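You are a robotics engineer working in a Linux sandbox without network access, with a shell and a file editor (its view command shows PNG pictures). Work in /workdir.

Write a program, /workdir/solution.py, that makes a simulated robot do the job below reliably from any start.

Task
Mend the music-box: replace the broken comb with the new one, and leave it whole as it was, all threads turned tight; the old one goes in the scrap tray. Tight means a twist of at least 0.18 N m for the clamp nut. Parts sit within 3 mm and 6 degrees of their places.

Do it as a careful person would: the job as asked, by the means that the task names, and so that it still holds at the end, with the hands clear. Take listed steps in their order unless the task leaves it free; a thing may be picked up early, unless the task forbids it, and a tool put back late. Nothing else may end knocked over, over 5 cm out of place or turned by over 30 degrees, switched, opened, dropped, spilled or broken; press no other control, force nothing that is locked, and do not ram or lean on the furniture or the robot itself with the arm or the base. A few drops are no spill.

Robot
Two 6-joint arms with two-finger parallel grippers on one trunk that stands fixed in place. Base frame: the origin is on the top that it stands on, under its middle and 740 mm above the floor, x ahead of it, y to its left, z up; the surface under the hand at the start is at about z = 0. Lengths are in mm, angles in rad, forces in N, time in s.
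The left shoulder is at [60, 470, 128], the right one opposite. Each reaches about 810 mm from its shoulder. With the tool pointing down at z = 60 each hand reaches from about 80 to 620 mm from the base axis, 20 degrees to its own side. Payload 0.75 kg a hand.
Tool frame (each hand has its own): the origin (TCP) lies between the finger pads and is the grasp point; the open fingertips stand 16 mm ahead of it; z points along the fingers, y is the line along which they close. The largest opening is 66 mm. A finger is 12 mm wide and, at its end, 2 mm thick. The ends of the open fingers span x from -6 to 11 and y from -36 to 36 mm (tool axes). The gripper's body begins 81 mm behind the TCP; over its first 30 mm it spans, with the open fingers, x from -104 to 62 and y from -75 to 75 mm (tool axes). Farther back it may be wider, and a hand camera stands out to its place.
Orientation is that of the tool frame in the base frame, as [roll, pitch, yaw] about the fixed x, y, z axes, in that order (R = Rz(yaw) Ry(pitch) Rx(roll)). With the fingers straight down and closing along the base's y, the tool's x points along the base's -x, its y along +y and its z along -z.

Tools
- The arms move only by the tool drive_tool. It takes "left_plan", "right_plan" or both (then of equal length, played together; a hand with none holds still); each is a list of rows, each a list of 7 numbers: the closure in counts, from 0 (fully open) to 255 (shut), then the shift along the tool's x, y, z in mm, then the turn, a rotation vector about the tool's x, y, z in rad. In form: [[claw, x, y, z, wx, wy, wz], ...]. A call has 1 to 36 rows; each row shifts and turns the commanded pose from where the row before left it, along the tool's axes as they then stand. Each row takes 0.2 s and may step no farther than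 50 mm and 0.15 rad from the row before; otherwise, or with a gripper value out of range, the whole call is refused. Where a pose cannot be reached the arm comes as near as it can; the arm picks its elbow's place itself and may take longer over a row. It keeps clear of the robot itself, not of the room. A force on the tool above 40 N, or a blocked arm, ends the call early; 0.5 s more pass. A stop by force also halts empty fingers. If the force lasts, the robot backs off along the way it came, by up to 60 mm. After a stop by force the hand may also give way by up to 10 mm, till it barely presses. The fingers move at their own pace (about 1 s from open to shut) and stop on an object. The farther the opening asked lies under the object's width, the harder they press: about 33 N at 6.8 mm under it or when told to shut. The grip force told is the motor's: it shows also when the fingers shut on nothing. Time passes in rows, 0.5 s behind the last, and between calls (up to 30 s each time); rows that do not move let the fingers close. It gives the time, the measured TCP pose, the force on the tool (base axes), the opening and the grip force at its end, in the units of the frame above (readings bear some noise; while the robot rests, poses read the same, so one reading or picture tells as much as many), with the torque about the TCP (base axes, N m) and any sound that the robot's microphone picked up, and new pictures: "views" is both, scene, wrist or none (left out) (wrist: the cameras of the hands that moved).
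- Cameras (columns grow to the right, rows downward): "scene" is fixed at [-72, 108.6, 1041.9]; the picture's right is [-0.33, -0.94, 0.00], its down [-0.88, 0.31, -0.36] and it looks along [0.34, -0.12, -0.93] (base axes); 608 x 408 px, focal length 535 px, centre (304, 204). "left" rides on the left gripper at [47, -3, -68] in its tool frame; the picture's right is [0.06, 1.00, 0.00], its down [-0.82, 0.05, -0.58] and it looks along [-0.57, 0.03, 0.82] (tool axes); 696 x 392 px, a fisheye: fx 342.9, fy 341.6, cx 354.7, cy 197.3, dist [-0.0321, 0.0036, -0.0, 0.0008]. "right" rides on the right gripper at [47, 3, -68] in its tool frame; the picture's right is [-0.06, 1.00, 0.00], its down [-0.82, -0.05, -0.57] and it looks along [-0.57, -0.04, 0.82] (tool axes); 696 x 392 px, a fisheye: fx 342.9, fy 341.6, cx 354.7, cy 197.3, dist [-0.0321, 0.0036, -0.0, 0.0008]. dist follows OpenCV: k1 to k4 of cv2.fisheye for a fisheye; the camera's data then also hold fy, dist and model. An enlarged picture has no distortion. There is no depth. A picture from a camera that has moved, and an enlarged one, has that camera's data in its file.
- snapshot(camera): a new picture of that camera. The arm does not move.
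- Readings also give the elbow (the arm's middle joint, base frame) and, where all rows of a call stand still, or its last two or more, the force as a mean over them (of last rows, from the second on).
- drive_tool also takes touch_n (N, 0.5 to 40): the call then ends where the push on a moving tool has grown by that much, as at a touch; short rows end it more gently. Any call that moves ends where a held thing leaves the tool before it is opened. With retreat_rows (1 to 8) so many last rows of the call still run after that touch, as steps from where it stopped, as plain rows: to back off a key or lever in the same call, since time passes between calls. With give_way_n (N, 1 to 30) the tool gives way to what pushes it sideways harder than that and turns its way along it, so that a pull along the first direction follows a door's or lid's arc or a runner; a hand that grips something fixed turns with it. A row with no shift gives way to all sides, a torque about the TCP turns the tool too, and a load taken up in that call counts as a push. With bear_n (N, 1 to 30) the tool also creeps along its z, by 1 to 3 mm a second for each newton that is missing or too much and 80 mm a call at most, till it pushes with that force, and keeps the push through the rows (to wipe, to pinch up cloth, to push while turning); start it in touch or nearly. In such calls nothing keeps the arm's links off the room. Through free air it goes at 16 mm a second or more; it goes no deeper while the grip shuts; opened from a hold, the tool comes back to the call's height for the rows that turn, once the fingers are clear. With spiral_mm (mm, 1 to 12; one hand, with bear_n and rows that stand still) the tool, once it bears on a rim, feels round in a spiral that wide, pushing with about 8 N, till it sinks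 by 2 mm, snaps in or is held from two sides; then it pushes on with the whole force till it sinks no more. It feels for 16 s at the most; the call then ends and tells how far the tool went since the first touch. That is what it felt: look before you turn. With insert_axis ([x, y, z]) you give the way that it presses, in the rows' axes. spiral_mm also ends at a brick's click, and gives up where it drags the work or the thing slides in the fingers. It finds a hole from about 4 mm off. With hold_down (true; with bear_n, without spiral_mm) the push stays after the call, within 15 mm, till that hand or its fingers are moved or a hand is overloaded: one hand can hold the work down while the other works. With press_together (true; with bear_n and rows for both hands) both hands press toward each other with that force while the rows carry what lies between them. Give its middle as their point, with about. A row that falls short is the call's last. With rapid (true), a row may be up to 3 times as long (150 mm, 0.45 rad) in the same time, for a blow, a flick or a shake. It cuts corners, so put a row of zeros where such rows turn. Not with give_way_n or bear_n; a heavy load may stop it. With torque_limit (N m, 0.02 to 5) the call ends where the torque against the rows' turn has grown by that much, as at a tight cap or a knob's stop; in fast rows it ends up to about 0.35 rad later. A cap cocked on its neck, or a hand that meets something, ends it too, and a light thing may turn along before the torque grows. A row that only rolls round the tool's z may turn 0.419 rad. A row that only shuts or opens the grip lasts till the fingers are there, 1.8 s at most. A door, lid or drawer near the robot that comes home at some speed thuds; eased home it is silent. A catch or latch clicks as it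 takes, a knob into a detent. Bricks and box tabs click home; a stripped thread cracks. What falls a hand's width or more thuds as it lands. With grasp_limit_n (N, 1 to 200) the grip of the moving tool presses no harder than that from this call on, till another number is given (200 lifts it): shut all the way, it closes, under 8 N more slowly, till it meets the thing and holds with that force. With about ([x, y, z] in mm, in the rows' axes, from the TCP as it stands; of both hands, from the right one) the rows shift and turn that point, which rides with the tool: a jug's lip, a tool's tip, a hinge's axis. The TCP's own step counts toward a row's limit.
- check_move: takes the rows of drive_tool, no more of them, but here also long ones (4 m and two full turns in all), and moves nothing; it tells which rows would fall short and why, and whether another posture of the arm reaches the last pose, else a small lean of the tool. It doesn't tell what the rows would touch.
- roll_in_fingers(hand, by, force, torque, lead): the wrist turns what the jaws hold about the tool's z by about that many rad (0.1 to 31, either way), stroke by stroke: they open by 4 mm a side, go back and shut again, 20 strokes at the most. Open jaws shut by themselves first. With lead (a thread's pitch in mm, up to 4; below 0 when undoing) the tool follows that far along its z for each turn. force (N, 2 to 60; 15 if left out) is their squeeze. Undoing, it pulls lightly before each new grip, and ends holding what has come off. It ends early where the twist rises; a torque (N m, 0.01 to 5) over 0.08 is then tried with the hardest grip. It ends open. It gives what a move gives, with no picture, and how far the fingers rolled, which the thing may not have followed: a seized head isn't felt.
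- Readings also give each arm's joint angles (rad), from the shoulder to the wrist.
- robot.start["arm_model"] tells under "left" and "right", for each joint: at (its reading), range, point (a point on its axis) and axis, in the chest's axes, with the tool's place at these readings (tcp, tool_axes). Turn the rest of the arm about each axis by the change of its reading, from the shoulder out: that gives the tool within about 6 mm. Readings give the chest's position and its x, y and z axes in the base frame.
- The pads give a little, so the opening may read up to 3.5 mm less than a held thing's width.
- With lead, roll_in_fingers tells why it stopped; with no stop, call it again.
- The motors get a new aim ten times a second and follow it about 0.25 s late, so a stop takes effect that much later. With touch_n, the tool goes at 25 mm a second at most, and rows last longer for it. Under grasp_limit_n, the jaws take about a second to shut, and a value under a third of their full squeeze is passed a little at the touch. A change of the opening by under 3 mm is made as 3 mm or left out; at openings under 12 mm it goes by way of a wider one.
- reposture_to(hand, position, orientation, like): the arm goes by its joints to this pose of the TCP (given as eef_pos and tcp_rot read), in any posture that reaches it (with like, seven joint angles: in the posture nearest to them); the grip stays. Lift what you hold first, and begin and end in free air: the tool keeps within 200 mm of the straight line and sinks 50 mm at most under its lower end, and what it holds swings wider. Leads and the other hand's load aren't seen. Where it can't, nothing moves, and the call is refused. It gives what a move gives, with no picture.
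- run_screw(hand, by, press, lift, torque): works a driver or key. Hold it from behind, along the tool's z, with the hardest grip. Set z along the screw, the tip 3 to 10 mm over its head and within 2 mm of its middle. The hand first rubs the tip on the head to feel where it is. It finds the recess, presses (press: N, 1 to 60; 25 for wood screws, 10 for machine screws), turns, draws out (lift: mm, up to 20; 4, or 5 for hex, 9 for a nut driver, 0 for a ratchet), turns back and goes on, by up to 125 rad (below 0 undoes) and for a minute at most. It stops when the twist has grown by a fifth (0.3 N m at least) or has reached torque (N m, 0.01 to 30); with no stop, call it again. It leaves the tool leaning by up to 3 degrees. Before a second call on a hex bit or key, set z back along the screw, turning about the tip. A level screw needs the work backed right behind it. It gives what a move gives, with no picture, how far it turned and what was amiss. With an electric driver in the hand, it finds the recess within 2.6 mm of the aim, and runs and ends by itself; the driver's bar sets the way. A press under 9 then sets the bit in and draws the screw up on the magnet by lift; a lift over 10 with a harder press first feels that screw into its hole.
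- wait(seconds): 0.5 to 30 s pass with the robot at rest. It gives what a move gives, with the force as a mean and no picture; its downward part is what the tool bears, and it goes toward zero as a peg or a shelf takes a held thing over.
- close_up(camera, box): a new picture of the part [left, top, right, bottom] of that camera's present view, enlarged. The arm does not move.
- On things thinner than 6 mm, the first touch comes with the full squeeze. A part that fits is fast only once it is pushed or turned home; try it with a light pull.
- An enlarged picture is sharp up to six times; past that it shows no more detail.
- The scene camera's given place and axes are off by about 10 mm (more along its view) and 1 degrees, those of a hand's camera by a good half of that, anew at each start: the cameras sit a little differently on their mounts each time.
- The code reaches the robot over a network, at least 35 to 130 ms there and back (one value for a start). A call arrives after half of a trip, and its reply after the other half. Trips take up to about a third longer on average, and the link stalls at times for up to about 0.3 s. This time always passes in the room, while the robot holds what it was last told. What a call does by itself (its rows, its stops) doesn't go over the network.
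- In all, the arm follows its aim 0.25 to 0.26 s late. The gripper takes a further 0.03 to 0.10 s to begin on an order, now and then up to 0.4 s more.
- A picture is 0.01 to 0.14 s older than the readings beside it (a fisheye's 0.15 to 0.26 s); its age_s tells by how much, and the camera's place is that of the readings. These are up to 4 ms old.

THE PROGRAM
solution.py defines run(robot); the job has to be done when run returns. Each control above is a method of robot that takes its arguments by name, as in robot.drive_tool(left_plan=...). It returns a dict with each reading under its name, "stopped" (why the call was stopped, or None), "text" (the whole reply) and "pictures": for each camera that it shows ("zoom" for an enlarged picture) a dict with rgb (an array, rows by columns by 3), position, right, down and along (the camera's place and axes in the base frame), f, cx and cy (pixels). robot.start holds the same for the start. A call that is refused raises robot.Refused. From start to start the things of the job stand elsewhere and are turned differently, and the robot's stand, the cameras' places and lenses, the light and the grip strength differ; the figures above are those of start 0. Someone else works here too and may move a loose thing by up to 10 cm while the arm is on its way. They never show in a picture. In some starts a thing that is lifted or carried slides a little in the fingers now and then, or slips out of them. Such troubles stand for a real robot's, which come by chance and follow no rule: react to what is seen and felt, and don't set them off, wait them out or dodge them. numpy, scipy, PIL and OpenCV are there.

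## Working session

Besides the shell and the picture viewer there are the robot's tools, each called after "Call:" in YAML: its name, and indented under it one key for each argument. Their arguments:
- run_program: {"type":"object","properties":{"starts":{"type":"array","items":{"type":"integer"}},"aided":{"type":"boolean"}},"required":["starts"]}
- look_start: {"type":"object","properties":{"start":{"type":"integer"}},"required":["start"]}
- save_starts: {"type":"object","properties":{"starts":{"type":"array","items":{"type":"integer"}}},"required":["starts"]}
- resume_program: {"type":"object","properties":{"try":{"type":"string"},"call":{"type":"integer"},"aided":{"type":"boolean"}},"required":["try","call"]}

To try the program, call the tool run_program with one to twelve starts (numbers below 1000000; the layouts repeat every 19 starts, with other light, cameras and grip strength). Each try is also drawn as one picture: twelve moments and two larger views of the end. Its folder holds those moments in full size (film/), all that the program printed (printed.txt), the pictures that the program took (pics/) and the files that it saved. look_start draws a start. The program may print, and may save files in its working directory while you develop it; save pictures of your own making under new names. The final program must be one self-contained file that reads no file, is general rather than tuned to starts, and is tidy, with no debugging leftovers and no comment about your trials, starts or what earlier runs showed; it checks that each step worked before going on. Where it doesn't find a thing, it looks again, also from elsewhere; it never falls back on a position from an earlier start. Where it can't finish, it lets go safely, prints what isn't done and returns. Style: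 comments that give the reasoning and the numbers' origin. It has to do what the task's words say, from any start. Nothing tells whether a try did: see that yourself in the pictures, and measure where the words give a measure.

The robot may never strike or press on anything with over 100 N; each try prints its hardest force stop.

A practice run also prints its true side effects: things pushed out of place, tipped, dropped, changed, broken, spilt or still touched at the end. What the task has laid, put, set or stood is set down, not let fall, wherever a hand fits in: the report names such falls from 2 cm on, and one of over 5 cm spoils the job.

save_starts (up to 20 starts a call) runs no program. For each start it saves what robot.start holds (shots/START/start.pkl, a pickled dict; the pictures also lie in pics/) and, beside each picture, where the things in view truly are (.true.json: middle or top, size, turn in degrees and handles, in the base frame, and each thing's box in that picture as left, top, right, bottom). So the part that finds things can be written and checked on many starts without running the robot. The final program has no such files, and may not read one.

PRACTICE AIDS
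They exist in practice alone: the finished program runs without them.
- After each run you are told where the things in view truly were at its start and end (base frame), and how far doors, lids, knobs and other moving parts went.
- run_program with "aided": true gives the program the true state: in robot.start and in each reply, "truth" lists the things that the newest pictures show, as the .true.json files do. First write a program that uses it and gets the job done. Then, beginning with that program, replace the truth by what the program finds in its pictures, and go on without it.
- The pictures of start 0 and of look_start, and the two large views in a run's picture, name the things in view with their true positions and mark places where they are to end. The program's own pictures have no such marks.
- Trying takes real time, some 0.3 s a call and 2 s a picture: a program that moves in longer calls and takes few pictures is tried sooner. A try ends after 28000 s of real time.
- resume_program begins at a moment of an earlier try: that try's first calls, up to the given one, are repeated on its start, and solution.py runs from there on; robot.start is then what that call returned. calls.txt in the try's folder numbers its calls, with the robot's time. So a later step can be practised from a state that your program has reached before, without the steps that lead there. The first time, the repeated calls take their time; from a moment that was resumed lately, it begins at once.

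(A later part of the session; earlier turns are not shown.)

```bash
cd /workdir && wc -l src/*.py && cat src/30_models.py
```

```text
    93 src/10_geometry.py
   344 src/20_vision.py
   353 src/30_models.py
   281 src/40_hand.py
   215 src/50_sight.py
   626 src/60_handling.py
   272 src/70_job.py
  2184 total


# ---------------------------------------------------------------- shapes
# Sizes were measured in enlarged pictures. Each thing's frame has its origin under its middle and x along its length.
# On the box, y points from the studs to the cylinder. A block is (x0, x1, y0, y1, z0, z1).

WOOD = (-149.3, 149.3, -79.3, 79.3, 0.4, 21.2)
PLATE = (-134.3, 134.3, -67.0, 67.0, 22.0, 26.2)
BED = (-61.8, 61.8, -48.9, -22.3, 26.2, 42.0)
WORKS = [(-116, 73, 17, 64, 27, 70), (-126, 120, 31, 53, 27, 62), (88, 126, 32, 52, 62, 82)]
STUDS = [(-45.0, -39.0, -39.0, -33.0, 42.0, 68.0), (39.0, 45.0, -39.0, -33.0, 42.0, 68.0)]
SCREW_X, SCREW_Y, SCREW_TOP = 125.8, 58.1, 29.0
STUD_X, STUD_Y, STUD_TOP, STUD_RADIUS, STUD_TIP = 42.0, -36.0, 68.0, 3.0, 2.0
HOLE_RADIUS, COMB_HOLE_Y = 3.55, -21.0
TRAY, TRAY_FLOOR, TRAY_WALL = (-90.0, 90.0, -65.0, 65.0, 0.0, 25.0), 4.0, 6.0
BAR, BAR_ON_EDGE = (-60.0, 60.0, -11.0, 11.0, 0.0, 7.8), (-60.0, 60.0, -3.9, 3.9, 0.0, 22.0)
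NUT_RADIUS, NUT_HEIGHT, NUT_HOLE = 13.05, 14.0, 3.16
HUB_RADIUS, HUB_HEIGHT = 7.0, 5.0
COMB_BACK = (-59.9, 59.9, -33.75, -8.0, 0.0, 10.0)
COMB_TEETH = (-58.15, 58.15, -12.0, 34.75, 7.0, 9.45)

# Where the parts belong on the box.
COMB_SEAT = shift(0, -15, 42)
BAR_SEAT = shift(0, STUD_Y, 52)
NUT_SEATS = {end: shift(end * STUD_X, STUD_Y, 60) for end in (-1, 1)}
# The nuts wait on the bare plate beside the bed, out of the fingers' way.
NUT_RESTS = {end: shift(end * 96, STUD_Y, PLATE[5]) for end in (-1, 1)}

# A finger's outline as its camera sees it, from the front of its root round the tip to the back of its root.
# Tool frame, y counted from the finger's inner face.
FINGER = np.array([[15.3, 18.1, -20], [8.4, 1.45, 16], [8.4, -0.1, 16], [-1.5, -0.1, 16], [-14.2, 3.4, -18]])
TIP = 16.0
# The gripper's body meets the table when the hand slants by 48 degrees one way or 60 the other. A quarter turn
# from this slant stays 8 degrees short of both.
SLANT = math.radians(39)


def finger_corners(gap, sign):
    return (FINGER + [0, gap / 2, 0]) * [1, sign, 1]


def finger_edges(gap):
    edges = Edges()
    for sign in (-1, 1):
        a, b, c, d, e = finger_corners(gap, sign)
        edges += line(a, b, [1, sign, 0], LIGHTER, 3) + line(b, c, [1, 0, 1], LIGHTER)
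        edges += line(c, d, [0, -sign, 0], LIGHTER, 1.7) + line(d, e, [0, -sign, 0], LIGHTER, 2)
    return edges


def shrunk(block, by):
    return np.array(block) + np.tile([by, -by], 3)


class Thing:
    """A rigid thing. It stands on the table, or its holder (the box, the tray, a hand) carries it.

    edges(eye) gives its edges as seen from a point in its own frame. Its blocks hide edges behind them; its bulk is
    what a hand has to keep clear of.
    """

    blocks = ()
    # How far it may have been turned since a hand last saw it, and the steps in which that is searched (degrees).
    swing, stride = 40, 5
    postures = (0,)

    def __init__(self, name):
        self.name, self.bulk, self.posture = name, self.blocks, 0
        self.holder, self.local, self.seen_by, self.lost_by = None, None, None, None

    def lie(self, posture):
        self.posture = posture

    def has_its_colour(self, view, place):
        """A large thing is known well enough by its edges."""
        return True

    @property
    def known(self):
        return self.local is not None and not self.lost_by and (not isinstance(self.holder, Thing) or self.holder.known)

    @property
    def place(self):
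        return self.local if self.holder is None else self.holder.place @ self.local

    @place.setter
    def place(self, place):
        self.local = place if self.holder is None else inverse(self.holder.place) @ place

    def headings(self):
        """The headings at which it has to be looked for."""
        swing = self.swing if self.seen_by or not self.swing else 180
        return heading_of(self.place) + np.radians(range(-swing, swing + 1, self.stride))

    def give(self, holder, local=None):
        """Passes it to another holder, where it is or at that holder's given spot."""
        place = self.place if local is None else None
        self.holder, self.local = holder, local
        if local is None:
            self.place = place


class Box(Thing):
    blocks = [BED, *WORKS]

    def __init__(self):
        super().__init__('music-box')
        self.bulk = [*self.blocks, WOOD, PLATE, *STUDS]

    def edges(self, eye):
        edges = outline(WOOD, eye, LIGHTER, 6, rounding=3.7) + outline(PLATE, eye, LESS_YELLOW, 6)
        edges += outline(BED, eye, WARMER, weight=0.6)
        for end in (-1, 1):
            for side in (-1, 1):
                edges += ring(end * SCREW_X, side * SCREW_Y, SCREW_TOP, 1.6, LIGHTER, 8)
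            edges += upright(end * STUD_X, STUD_Y, BED[5] + 1, STUD_TOP - 1.5, STUD_RADIUS, eye, ANY)
            edges += ring(end * STUD_X, STUD_Y, STUD_TOP, STUD_TIP, ANY, 8)
        return edges


class Tray(Thing):
    def __init__(self):
        super().__init__('scrap tray')
        x0, x1, y0, y1, _, top = TRAY
        self.bulk = [(x0, x1, y0, y1, 0, TRAY_FLOOR), *[(x, x + TRAY_WALL, y0, y1, 0, top) for x in (x0, x1 - TRAY_WALL)],
                     *[(x0, x1, y, y + TRAY_WALL, 0, top) for y in (y0, y1 - TRAY_WALL)]]

    def edges(self, eye):
        return outline(TRAY, eye, LESS_RED, 6, rounding=1.0)


class Part(Thing):
    """A thing that gets picked up.

    grips are poses of the TCP in its frame, width is what the jaws read on it, and play is how far it may settle in
    them: along and about its own axes, at the fingertips. slide is how much farther it may go if it slips.
    """

    swing = 180
    slide = (3, 3, 3, 0.05, 0.1, 0.05)
    # The score that a close look has to reach after a fall.
    convincing = 0.6
    # How far the pictures may be wrong about its height over the box.
    seen_within = 4.5

    def __init__(self, name, seat, grips, width, play):
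        super().__init__(name)
        self.seat, self.grips, self.width, self.play = seat, grips, width, np.array(play)
        # How it sat in the fingers at first, whether it still shows there, and the grips that have failed on it.
        self.as_gripped, self.shows, self.failed = None, False, []

    def holds(self):
        """All the grips by which it can be got out of a tight spot."""
        return self.grips

    def misses(self, hand, grip):
        """How often that hand and grip have failed since it was last picked up."""
        return sum(other is hand and np.allclose(tried, grip) for other, tried in self.failed)

    def width_at(self, grip):
        return self.width

    def tool_at(self, grip):
        return self.place @ grip

    @property
    def held(self):
        return self.holder is not None and not isinstance(self.holder, Thing)

    @property
    def raised(self):
        """How far over its seat it is, while the box holds it."""
        return self.local[2, 3] - self.seat[2, 3]

    @property
    def on_studs(self):
        return (isinstance(self.holder, Box) and self.posture == 0
                and np.linalg.norm((self.local - self.seat)[:2, 3]) < 3 and self.local[2, 3] < STUD_TOP + 3)

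    @property
    def seated(self):
        """Whether it is right down at both studs, as far as that can be seen."""
        return self.on_studs and self.raised + STUD_X * abs(self.local[2, 0]) < self.seen_within and abs(self.local[2, 1]) < 0.08

    def holes(self, y, z):
        """With the studs in them they make no clear edges."""
        ends = () if self.on_studs else (-1, 1)
        return sum((ring(end * STUD_X, y, z, HOLE_RADIUS, ANY if self.held else LIGHTER, 14) for end in ends), Edges())


def end_grip(end, x, y, z, lean=0.0):
    """The fingers across a long part near one end, with the camera outward, so that it looks along the part."""
    return downward([end * x, y, z], 0 if end > 0 else math.pi) @ twist([0, 0, 0, 0, lean, 0])


class Comb(Part):
    """At 68 mm a comb is too wide for the jaws. But its back stands out 2 mm beyond the teeth at each end, and there it
    can be pinched, with one finger's slanting flank right up against the teeth's plate."""

    blocks = [COMB_BACK, COMB_TEETH]
    # Its colour bears a fit out, and its teeth may be hidden under the cylinder.
    convincing = 0.5

    def __init__(self, name, shade, kind):
        grips = [end_grip(end, 62.7, COMB_HOLE_Y, TIP + 1.0, 0.04) for end in (-1, 1)]
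        super().__init__(name, COMB_SEAT, grips, 24.5, [1.5, 1.5, 0.7, 0.06, 0.06, 0.05])
        self.shade, self.kind = shade, kind

    def has_its_colour(self, view, place):
        return view.shade(place, lattice((54, 8, 0), (6, 4, 1)) + [0, COMB_HOLE_Y, COMB_BACK[5]]) == self.shade

    def edges(self, eye):
        """The rim of its top. Its sides mirror what lies around them, so they make no edges."""
        (_, length, rear, step, _, top), (_, span, _, front, _, teeth) = self.blocks
        kind = self.kind | (REDDER if self.lost_by or isinstance(self.holder, Tray) else 0)
        edges = line([1 - length, rear, top], [length - 1, rear, top], [0, -1, 0], kind, 3)
        edges += line([1 - span, front, teeth], [span - 1, front, teeth], [0, 1, 0], kind, 5)
        for end in (-1, 1):
            edges += line([end * length, rear + 1, top], [end * length, step - 1, top], [end, 0, 0], kind, 2)
            edges += line([end * span, step + 1, teeth], [end * span, front - 1, teeth], [end, 0, 0], kind, 4)
        if isinstance(self.holder, Thing) and not self.on_studs:
            # Leaning away from the lamp, it can be darker than what shows behind it.
            edges.kind[((eye - edges.points) * edges.out).sum(1) < 0] |= LIGHTER
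        return edges + self.holes(COMB_HOLE_Y, top)


class Bar(Part):
    """It is the same on both faces. After a fall it may stand on its edge, which is posture 1."""

    postures = (0, 1)

    def __init__(self):
        grips = [end_grip(end, 26, 0, TIP + 2.0) for end in (-1, 1)]
        super().__init__('clamp bar', BAR_SEAT, grips, 21.4, [1.0, 1.5, 1.0, 0.04, 0.02, 0.03])
        self.lie(0)

    def lie(self, posture):
        self.posture = posture
        self.blocks = self.bulk = [BAR_ON_EDGE if posture else BAR]

    def has_its_colour(self, view, place):
        """In the glare of the lamp it is as white as steel."""
        return view.shade(place, lattice((54, 2, 0), (6, 2, 1)) + [0, 0, self.blocks[0][5]]) in ('brass', 'steel')

    def holds(self):
        return self.grips if self.on_studs else [end_grip(end, x, 0, TIP + 2.0) for x in (26, 0, 48) for end in (-1, 1)]

    def edges(self, eye):
        if self.posture:
            # Only its short ends tell it from the box's long edges, so they count for more.
            edges = outline(BAR_ON_EDGE, eye, LESS_YELLOW, 2)
            edges.weight += 4 * np.abs(edges.along[:, 1])
            return edges
        return outline(BAR, eye, LESS_YELLOW | REDDER | DARKER, 3, top=True) + self.holes(0, BAR[5])


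class Nut(Part):
    """A knurled disc on a hub. It is taken with the camera behind the box, from where the box shows best.

    After a fall it may stand on its rim or lie on its face. These postures are one and two quarter turns about its
    frame's x. The frame itself stays level, under the disc's middle.
    """

    # Its tilt cannot be told from its rim.
    slide = (3, 3, 3, 0, 0, 0)
    postures, stride, seen_within = (0, 1, 2), 12, 2.0
    # For each posture: the height of the disc's middle, and of the fingertips round it.
    middles, tips = (9.5, 12.6, 4.5), (4.5, 8.0, 2.5)
    across = 23.9

    def __init__(self, end):
        super().__init__('left nut' if end < 0 else 'right nut', NUT_SEATS[end], [], 0, [2.0, 1.5, 2.5, 0.015, 0.015, 0.01])
        self.rest = NUT_RESTS[end]
        self.lie(0)

    def lie(self, posture):
        self.posture, self.swing, self.width = posture, 180 * (posture == 1), self.across
        self.shape = twist([0, 0, self.middles[posture], -posture * math.pi / 2, 0, 0]) @ shift(z=-self.middles[0])
        on_rim, level = (-11, 11, -9, 5, 0, 2 * self.middles[1]), (-11, 11, -11, 11, 0, NUT_HEIGHT)
        self.blocks = self.bulk = [on_rim if posture == 1 else level]
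        self.grips = [self.grip_at(-math.pi / 2)]

    def grip_at(self, heading):
        return downward([0, 0, TIP + self.tips[self.posture]], heading)

    def holds(self):
        if self.posture == 1:
            by_faces = [shift(y=-2) @ self.grip_at(heading) for heading in (0, math.pi)]
            return [self.grip_at(end * math.pi / 2) for end in (-1, 1)] + by_faces
        # One that leans is taken by the two sides that are level.
        grips = [self.grip_at(heading) for heading in np.radians(range(-90, 270, 15))]
        return [grip for grip in grips if abs((self.place @ grip)[2, 1]) < 0.12]

    def width_at(self, grip):
        """Across its faces the pads meet the hub, or the disc alone."""
        return 11.0 if self.posture == 1 and abs(grip[1, 1]) > 0.7 else self.across

    def tool_at(self, grip):
        """The fingers do not follow its lean."""
        middle = apply(self.place, [0, 0, self.middles[self.posture]])
        return shift(*middle) @ pose(levelling(self.place)) @ shift(*-middle) @ self.place @ grip

    def has_its_colour(self, view, place):
        """On the picture's scale of warmth, steel reads under 0.7, and brass and the tray read from 1.2 to 5."""
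        within = np.concatenate([ring(0, 0, z, radius, ANY).points for z in (7, 12) for radius in (6, 10)])
        return np.percentile(view.sample(view.layers, view.seen(place @ self.shape, within))[:, 2], 25) < 1

    def turning_grip(self):
        """A slanting grip that keeps the fingertips 2 mm off the table, before and after a quarter turn."""
        x, z = (4.0, 12.5) if self.posture == 1 else (0.0, 14.0)
        return downward([0, 0, self.middles[self.posture]], -math.pi / 2) @ twist([0, 0, 0, 0, SLANT, 0]) @ shift(-x, 0, -z)

    def edges(self, eye):
        """Its knurled rim is a rougher edge than its hole, and its wall mirrors what it stands on."""
        eye = apply(inverse(self.shape), eye)
        edges = Edges()
        for z, up, radius in ((NUT_HEIGHT, 1, NUT_RADIUS), (HUB_HEIGHT, -1, NUT_RADIUS), (0, -1, HUB_RADIUS)):
            rim = ring(0, 0, z, radius, WARMER if self.on_studs else ANY, int(7.7 * radius), 0.3)
            if (eye[2] - z) * up > 0:
                edges += rim
            elif self.posture == 1:
                edges += rim[((eye - rim.points) * rim.out).sum(1) > 0]
        if self.posture == 1:
            edges += upright(0, 0, HUB_HEIGHT, NUT_HEIGHT, NUT_RADIUS, eye, ANY, 1.0)
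        if abs(eye[2] - NUT_HEIGHT / 2) > 0.4 * np.linalg.norm(eye[:2]):
            edges += ring(0, 0, NUT_HEIGHT * (eye[2] > 0), NUT_HOLE, LIGHTER | COOLER, 18)
        # The disc hides the hub from above, and the hub hides part of the disc from below.
        z, radius = (HUB_HEIGHT, NUT_RADIUS) if eye[2] > HUB_HEIGHT else (0, HUB_RADIUS)
        way = (z - edges.points[:, 2:]) / (eye[2] - edges.points[:, 2:])
        crossing = edges.points + way * (eye - edges.points)
        return edges[(way[:, 0] < 1e-6) | (np.linalg.norm(crossing[:, :2], axis=1) > radius)].moved(self.shape)


def model_of(thing, things):
    """A thing's edges with those of the parts on it, less what it and its neighbours hide."""
    root = thing.holder if isinstance(thing.holder, Thing) else thing
    family = [(other, other.local if other.holder is thing else inverse(thing.place) @ other.place)
              for other in things if other is not thing and root in (other, other.holder) and not other.lost_by]
    # A nut's edges already leave out what it hides of itself.
    family += [] if isinstance(thing, Nut) else [(thing, np.eye(4))]

    def model(eye):
        edges = thing.edges(eye)
        for part, place in family:
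            if part.holder is thing:
                # Parts have play on their studs, so they count for less.
                edges += part.edges(apply(inverse(place), eye)).moved(place, 0.4)
        hidden = np.zeros(len(edges), bool)
        for part, place in family:
            back = inverse(place)
            hidden |= behind(apply(back, edges.points), apply(back, eye), [shrunk(block, 0.8) for block in part.blocks])
        return edges[~hidden]
    return model
```

```bash
cd /workdir && cat src/10_geometry.py src/20_vision.py
```

```text
"""Mends the music-box: nuts and clamp bar off, broken comb into the scrap tray, new comb on, bar back, nuts tight.

The arms' readings are too far off for this work, so each move is made by sight: the things' edges are fitted in the
pictures of the hand that is about to act, and the last millimetre is found by feel. Each step is checked, and after a
mishap the parts are looked for and the step is taken up again.
"""

import copy
import functools
import itertools
import math

import cv2
import numpy as np
from scipy.spatial.transform import Rotation


# ---------------------------------------------------------------- geometry
# Poses are 4 x 4 matrices, lengths mm, angles rad.

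def pose(rot=None, pos=(0, 0, 0)):
    m = np.eye(4)
    if rot is not None:
        m[:3, :3] = rot
    m[:3, 3] = pos
    return m


def shift(x=0.0, y=0.0, z=0.0):
    return pose(pos=(x, y, z))


def turn(vector):
    return cv2.Rodrigues(np.asarray(vector, float))[0]


def turn_vector(rot):
    return Rotation.from_matrix(rot[:3, :3]).as_rotvec()


def twist(v):
    """The pose that shifts by v[:3] and turns by the rotation vector v[3:]."""
    return pose(turn(v[3:]), v[:3])


def as_twist(m):
    return np.r_[m[:3, 3], turn_vector(m)]


def flat(x, y, heading, z=0.0):
    return twist([x, y, z, 0, 0, heading])


def inverse(m):
    return pose(m[:3, :3].T, -m[:3, :3].T @ m[:3, 3])


def apply(m, points):
    return np.asarray(points, float) @ m[:3, :3].T + m[:3, 3]


def apart(a, b):
    """The level distance between two poses."""
    return np.linalg.norm(a[:2, 3] - b[:2, 3])


def heading_of(m):
    return math.atan2(m[1, 0], m[0, 0])


def tilt_of(m):
    return math.acos(np.clip(m[2, 2], -1, 1))


def wrap(angle):
    return (angle + math.pi) % (2 * math.pi) - math.pi


def unit(v):
    v = np.asarray(v, float)
    return v / (np.linalg.norm(v, axis=-1, keepdims=True) + 1e-12)


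def levelling(m):
    """The smallest turn that sets a pose's z upright."""
    axis = np.cross(m[:3, 2], [0, 0, 1])
    return turn(unit(axis) * tilt_of(m))


def downward(pos, heading):
    """A tool pose with the fingers straight down and the tool's x (the camera's side) at that heading."""
    c, s = math.cos(heading), math.sin(heading)
    return pose([[c, s, 0], [s, -c, 0], [0, 0, -1]], pos)


# ---------------------------------------------------------------- pictures and edge fitting

# What changes from the inside of an edge to its outside. Kinds can be combined with |.
LIGHTER, LESS_YELLOW, WARMER, LESS_RED, DARKER, YELLOWER, COOLER, REDDER = (1 << k for k in range(8))
ANY = 255


class Edges:
    """Points on a thing's edges, in its own frame, each with a direction out of the thing across that edge."""

    def __init__(self, points=(), along=(), out=(), kind=(), weight=()):
        self.points, self.along, self.out = (np.reshape(a, (-1, 3)).astype(float) for a in (points, along, out))
        self.kind = np.array(kind, int)
        self.weight = np.array(weight, float)

    def columns(self):
        return self.points, self.along, self.out, self.kind, self.weight

    def __len__(self):
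        return len(self.kind)

    def __add__(self, other):
        return Edges(*(np.concatenate(pair) for pair in zip(self.columns(), other.columns())))

    def __getitem__(self, chosen):
        return Edges(*(column[chosen] for column in self.columns()))

    def moved(self, m, trust=1.0):
        return Edges(apply(m, self.points), self.along @ m[:3, :3].T, self.out @ m[:3, :3].T, self.kind, trust * self.weight)


def line(a, b, out, kind, pitch=4.0, weight=1.0):
    a, b = np.array(a, float), np.array(b, float)
    n = max(1, int(round(np.linalg.norm(b - a) / pitch)))
    part = (np.arange(n)[:, None] + 0.5) / n
    return Edges(a + (b - a) * part, [unit(b - a)] * n, [out] * n, [kind] * n, [weight] * n)


def ring(x, y, z, radius, kind, n=24, weight=1.0):
    angle = np.arange(n) * 2 * math.pi / n
    out = np.column_stack([np.cos(angle), np.sin(angle), np.zeros(n)])
    return Edges([x, y, z] + radius * out, np.cross([0, 0, 1], out), out, [kind] * n, [weight] * n)


def upright(x, y, z0, z1, radius, eye, kind, pitch=2.0, weight=1.0):
    """The two sides of an upright rod."""
    side = unit([y - eye[1], eye[0] - x, 0])
    one, other = (line([x, y, z0] + radius * out, [x, y, z1] + radius * out, out, kind, pitch, weight) for out in (side, -side))
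    return one + other


def outline(block, eye, kind, pitch=4.0, weight=1.0, rounding=0.0, top=False):
    """The outline of a block (x0, x1, y0, y1, z0, z1) seen from above, or with top the rim of its top face.

    A side that faces the eye ends in its lower edge, any other in its upper one.
    """
    edges = Edges()
    margin = rounding + 1.0
    for axis in (0, 1):
        other = 1 - axis
        for sign, place in ((-1, block[2 * axis]), (1, block[2 * axis + 1])):
            lower = (eye[axis] - place) * sign > 0 and not top
            a, out = np.zeros(3), np.zeros(3)
            out[axis] = sign
            a[axis] = place - sign * rounding
            a[2] = block[4] + rounding if lower else block[5] - rounding
            sight = a - eye
            sight[other] = 0
            across = unit(out - unit(sight) * (out @ unit(sight)))
            a += rounding * across
            b = a.copy()
            a[other], b[other] = block[2 * other] + margin, block[2 * other + 1] - margin
            edges += line(a, b, across, kind, pitch, weight)
    return edges


def behind(points, eye, blocks):
    """Which points a block hides from the eye (slab test along each line of sight)."""
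    hidden = np.zeros(len(points), bool)
    sight = eye - points
    sight = np.where(np.abs(sight) < 1e-9, 1e-9, sight)
    for block in blocks:
        a, b = (np.array(block[0::2]) - points) / sight, (np.array(block[1::2]) - points) / sight
        enter, leave = np.minimum(a, b).max(1), np.maximum(a, b).min(1)
        hidden |= (enter < leave) & (leave > 0.01) & (enter < 1)
    return hidden


def clarity(step, kind):
    """From 0 to 1: how clearly these steps in a picture's layers are those of edges of these kinds."""
    best = np.zeros(step.shape[:-1], np.float32)
    for k in range(8):
        wanted = kind & (1 << k) > 0
        if np.any(wanted):
            best = np.maximum(best, step[..., k % 4] * np.float32(wanted if k < 4 else -1 * wanted))
    return np.minimum(best, 1)


class View:
    """One picture, with the camera's pose as far as it is known."""

    def __init__(self, picture, camera=None):
        self.picture = picture
        if camera is None:
            axes = np.column_stack([picture['right'], picture['down'], picture['along']])
            camera = pose(Rotation.from_matrix(axes).as_matrix(), picture['position'])
        self.camera = camera
        self.smooth(0.7)
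        self.clear = np.zeros(self.rgb.shape[:2], np.uint8)
        self.clear[3:-3, 3:-3] = 1
        if picture.get('model') == 'fisheye':
            # The lens leaves the picture's corners black.
            rows, columns = np.indices(self.clear.shape)
            self.clear[np.hypot(columns - picture['cx'], rows - picture['cy']) > 335] = 0

    def smooth(self, blur):
        self.rgb = cv2.GaussianBlur(self.picture['rgb'].astype(np.float32), (0, 0), blur)
        r, g, b = cv2.split(self.rgb)
        total = r + g + b + 30
        # One layer for each kind of edge, scaled so that a step of 1 is a clear one.
        self.layers = cv2.merge([np.log(total) / 0.2, (b - g) / total / 0.08, (r - b) / total / 0.08, (g - r) / total / 0.08])
        return self

    def pixels(self, points):
        """Where points in the camera's frame fall in the picture."""
        c = self.picture
        if c.get('model') == 'fisheye':
            radius = np.hypot(points[..., 0], points[..., 1]) + 1e-9
            angle = np.minimum(np.arctan2(radius, points[..., 2]), 1.5)
            scale = angle * np.polyval([*c['dist'][::-1], 1], angle ** 2) / radius
        else:
            scale = 1 / np.maximum(points[..., 2], 1e-3)
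        return np.stack([c['cx'] + c['f'] * scale * points[..., 0],
                         c['cy'] + c.get('fy', c['f']) * scale * points[..., 1]], -1)

    def seen(self, place, points):
        return self.pixels(apply(inverse(self.camera) @ place, points))

    def eye(self, place):
        return (inverse(place) @ self.camera)[:3, 3]

    @staticmethod
    def sample(image, pixels, nearest=False):
        grid = pixels.reshape(len(pixels), -1, 2).astype(np.float32)
        values = cv2.remap(image, grid, None, cv2.INTER_NEAREST if nearest else cv2.INTER_LINEAR)
        return values.reshape(pixels.shape[:-1] + image.shape[2:])

    def shade(self, place, points):
        """What most of these points of a thing look like.

        On the layers' scale, steel has a warmth of 1.1 at the most and the other things 2.2 or more. Of that warmth,
        yellow makes up nothing on the tray, 0.3 to 0.4 on rust and over 0.6 on brass.
        """
        pixels = self.seen(place, points)
        shown = self.shows(pixels)
        if not shown.any():
            return None
        _, blue, warmth, _ = np.median(self.sample(self.layers, pixels)[shown], 0)
        return 'steel' if warmth < 1.5 else 'red' if -blue < 0.2 * warmth else 'rust' if -blue < 0.52 * warmth else 'brass'

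    def shows(self, pixels):
        return self.sample(self.clear, pixels, nearest=True) > 0

    def cover(self, polygon, margin):
        """Marks a part of the picture as hidden."""
        corners = [np.round(np.clip(polygon, -3000, 3000)).astype(np.int32)]
        cv2.fillPoly(self.clear, corners, 0)
        cv2.polylines(self.clear, corners, True, 0, 2 * margin + 1)

    def copy(self):
        view = copy.copy(self)
        view.clear = self.clear.copy()
        return view

    def without(self, place, blocks):
        """The same view with a thing's blocks marked as hidden."""
        view = self.copy()
        for block in blocks:
            # The fisheye bends straight edges, so a long block is covered piece by piece.
            cuts = np.linspace(block[0], block[1], 5)
            for piece in zip(cuts, cuts[1:]):
                corners = self.seen(place, list(itertools.product(piece, block[2:4], block[4:])))
                view.cover(cv2.convexHull(corners.astype(np.float32))[:, 0], 4)
        return view

    def visible(self, place, model):
        edges = model(self.eye(place))
        return edges[self.shows(self.seen(place, edges.points))] if len(edges) else edges

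    def trace(self, place, edges):
        """The edge points' pixels and the outward normals there."""
        at = self.seen(place, edges.points)
        along = unit(self.seen(place, edges.points + 0.1 * edges.along) - at)
        normal = np.stack([-along[:, 1], along[:, 0]], -1)
        outward = self.seen(place, edges.points + 0.1 * edges.out) - at
        return at, normal * np.sign((normal * outward).sum(-1, keepdims=True))

    def contrast(self, at, normal, kind, span):
        step = self.sample(self.layers, at + span * normal) - self.sample(self.layers, at - span * normal)
        return clarity(step, np.reshape(kind, (-1,) + (1,) * (at.ndim - 2)))

    def find_edges(self, at, normal, kind, reach):
        """How far along its normal each point's edge lies (px), and whether one was found."""
        offsets = np.arange(-reach - 1, reach + 1.01, 0.5)
        grid = at[:, None] + offsets[None, :, None] * normal[:, None]
        normals = normal[:, None]
        inside, outside = (self.sample(self.rgb, grid + side * normals) for side in (-0.75, 0.75))
        slope = np.linalg.norm(outside - inside, axis=-1)
        peak = np.zeros_like(slope, bool)
        peak[:, 2:-2] = (slope[:, 2:-2] >= slope[:, 1:-3]) & (slope[:, 2:-2] > slope[:, 3:-1])
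        # A slope of 7 grey levels stands out of the grain; among clear edges the nearer one is preferred.
        worth = self.contrast(grid, normals, kind, 2.0) * peak * (slope > 7) * self.shows(grid)
        best = (worth * slope ** 0.5 * np.exp(-0.5 * (offsets / reach) ** 2)).argmax(1).clip(2, len(offsets) - 3)
        rows = np.arange(len(at))
        before, here, after = (slope[rows, best + k] for k in (-1, 0, 1))
        fine = np.clip(0.25 * (before - after) / np.minimum(before - 2 * here + after, -1e-6), -0.3, 0.3)
        return offsets[best] + fine, worth[rows, best] > 0.35


class Fit:
    """A thing's pose as fitted to pictures; share is the part of its visible edge points that were found."""

    def __init__(self, place, share=0.0, count=0, spread=(math.inf,) * 6):
        self.place, self.share, self.count, self.spread = place, share, count, np.array(spread)

    @property
    def score(self):
        """The share, marked down where little of the thing is in view."""
        return self.share * self.count / (self.count + 12)


def best_of(fits):
    return max(fits, key=lambda f: f.score)


def fit(sightings, guess, doubt, reaches=(6, 4, 3, 2, 1.5), start=None, pivot=(0, 0, 0)):
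    """Fits a thing's edges to pictures by reweighted least squares, looking ever less far (px) for them.

    sightings are pairs of a view and a model; model(eye) gives the edges seen from that point. doubt is how far
    the guess may be off: shifts along the thing's own axes, and turns about them at the pivot.
    """
    doubt = np.array(doubt, float)
    nudges = np.diag([0.01] * 3 + [1e-4] * 3)
    place = guess if start is None else start
    there = shift(*pivot)
    back = inverse(there)
    for reach in reaches:
        rows = []
        for view, model in sightings:
            edges = view.visible(place, model)
            if len(edges):
                at, normal = view.trace(place, edges)
                slopes = [((view.seen(place @ there @ twist(n) @ back, edges.points) - at) * normal).sum(1) / n.sum()
                          for n in nudges]
                rows.append(np.column_stack([*view.find_edges(at, normal, edges.kind, reach), edges.weight, *slopes]))
        if sum(map(len, rows)) < 8:
            return Fit(place)
        rows = np.concatenate(rows)
        offset, found, worth, slopes = rows[:, 0], rows[:, 1], rows[:, 2], rows[:, 3:]
        away = as_twist(inverse(guess @ there) @ place @ there)
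        miss = offset
        for _ in range(5):
            # An edge point is good to about 0.7 px; one that lies far off the others belongs to something else.
            weight = worth * found / (1 + (miss / (0.35 * reach)) ** 2) ** 2 / 0.7 ** 2
            normal_matrix = slopes.T @ (weight[:, None] * slopes) + np.diag(doubt ** -2)
            step = np.linalg.solve(normal_matrix, slopes.T @ (weight * offset) - away / doubt ** 2)
            miss = offset - slopes @ step
        place = place @ there @ twist(step) @ back
    good = found * (np.abs(miss) < reach / 1.5)
    return Fit(place, worth @ good / worth.sum(), int(good.sum()), np.sqrt(np.diag(np.linalg.inv(normal_matrix))))


def search(view, model, guess, shifts, span, most=3):
    """The likeliest places of a thing, best first, among these shifts of the guess along its own axes."""
    edges = model(view.eye(guess))
    if not len(edges):
        return []
    normal = view.trace(guess, edges)[1]
    at = view.seen(guess, edges.points[:, None] + shifts[None])
    weight = view.shows(at) * edges.weight[:, None]
    score = (view.contrast(at, normal[:, None], edges.kind, span) * weight).sum(0) / (weight.sum(0) + 20)
    best = []
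    for _ in range(most):
        k = score.argmax()
        best.append((score[k], guess @ shift(*shifts[k])))
        score[np.linalg.norm(shifts - shifts[k], axis=1) < 4] = -1
    return best


def lattice(reach, step):
    """All shifts within these reaches along x, y and z, at these steps."""
    axes = [np.arange(-(r // s), r // s + 1) * s for r, s in zip(reach, step)]
    return np.stack(np.meshgrid(*axes), -1).reshape(-1, 3)


def scan(view, model, centre, reach, headings, step, most=4):
    """The likeliest level places of a thing within reach of a point, at these headings, best first.

    The picture is redrawn as seen from above, once for each height at which the thing has edges. Moving the thing
    is then the same as sliding these maps.
    """
    eye = view.camera[:3, 3]
    slope, rung = (eye - centre)[:2] / (eye - centre)[2], 1.4 * step
    turns = [flat(*centre[:2], heading, centre[2]) for heading in headings]
    outlines = [model(apply(inverse(place), eye)).moved(pose(place[:3, :3])) for place in turns]
    outlines = [edges[::len(edges) // 200 + 1] for edges in outlines]
    inner = np.ceil(np.broadcast_to(reach, 2) / step).astype(int)
    rim = int(max(np.abs(edges.points[:, :2]).max() for edges in outlines) / step) + 1
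    xs, ys = np.meshgrid(*(centre[k] + step * np.arange(-inner[k] - rim, inner[k] + rim + 1) for k in (0, 1)), indexing='ij')

    @functools.cache
    def redrawn(height):
        pixels = view.seen(np.eye(4), np.stack([xs, ys, np.full_like(xs, centre[2] + height)], -1))
        return view.sample(view.layers, pixels), cv2.erode(view.shows(pixels).astype(np.float32), np.ones((3, 3)))

    @functools.cache
    def edge_map(height, way, kind):
        layers, shown = redrawn(height)
        return clarity(np.roll(layers, (-way[0], -way[1]), (0, 1)) - np.roll(layers, way, (0, 1)), kind) * shown

    found = []
    for place, edges in zip(turns, outlines):
        total, weights = np.zeros((2, *(2 * inner + 1)), np.float32)
        cells = np.round(edges.points[:, :2] / step).astype(int) + rim
        along, out = (v[:, :2] - v[:, 2:] * slope for v in (edges.along, edges.out))
        across = unit(along[:, ::-1] * [1, -1])
        ways = np.round(1.6 * across * np.sign((across * out).sum(1, keepdims=True))).astype(int)
        heights = np.round(edges.points[:, 2] / rung) * rung
        for (i, j), z, way, kind, weight in zip(cells, heights, ways, edges.kind, edges.weight):
            window = np.s_[i:i + total.shape[0], j:j + total.shape[1]]
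            total += weight * edge_map(z, tuple(way), kind)[window]
            weights += weight * redrawn(z)[1][window]
        # A thing that is mostly out of sight counts for less.
        score = total / (0.8 * weights + 0.2 * edges.weight.sum())
        peaks = np.argwhere(score == cv2.dilate(score, np.ones((7, 7))))
        for cell in peaks[np.argsort(-score[tuple(peaks.T)])[:most]]:
            found.append((score[tuple(cell)], shift(*(cell - inner) * step) @ place))
    best, alike = [], np.repeat([4 * step, 0.2], 3)
    for score, place in sorted(found, key=lambda f: -f[0]):
        if len(best) < most and all(np.linalg.norm(as_twist(inverse(other) @ place) / alike) > 1 for _, other in best):
            best.append((score, place))
    return best
```

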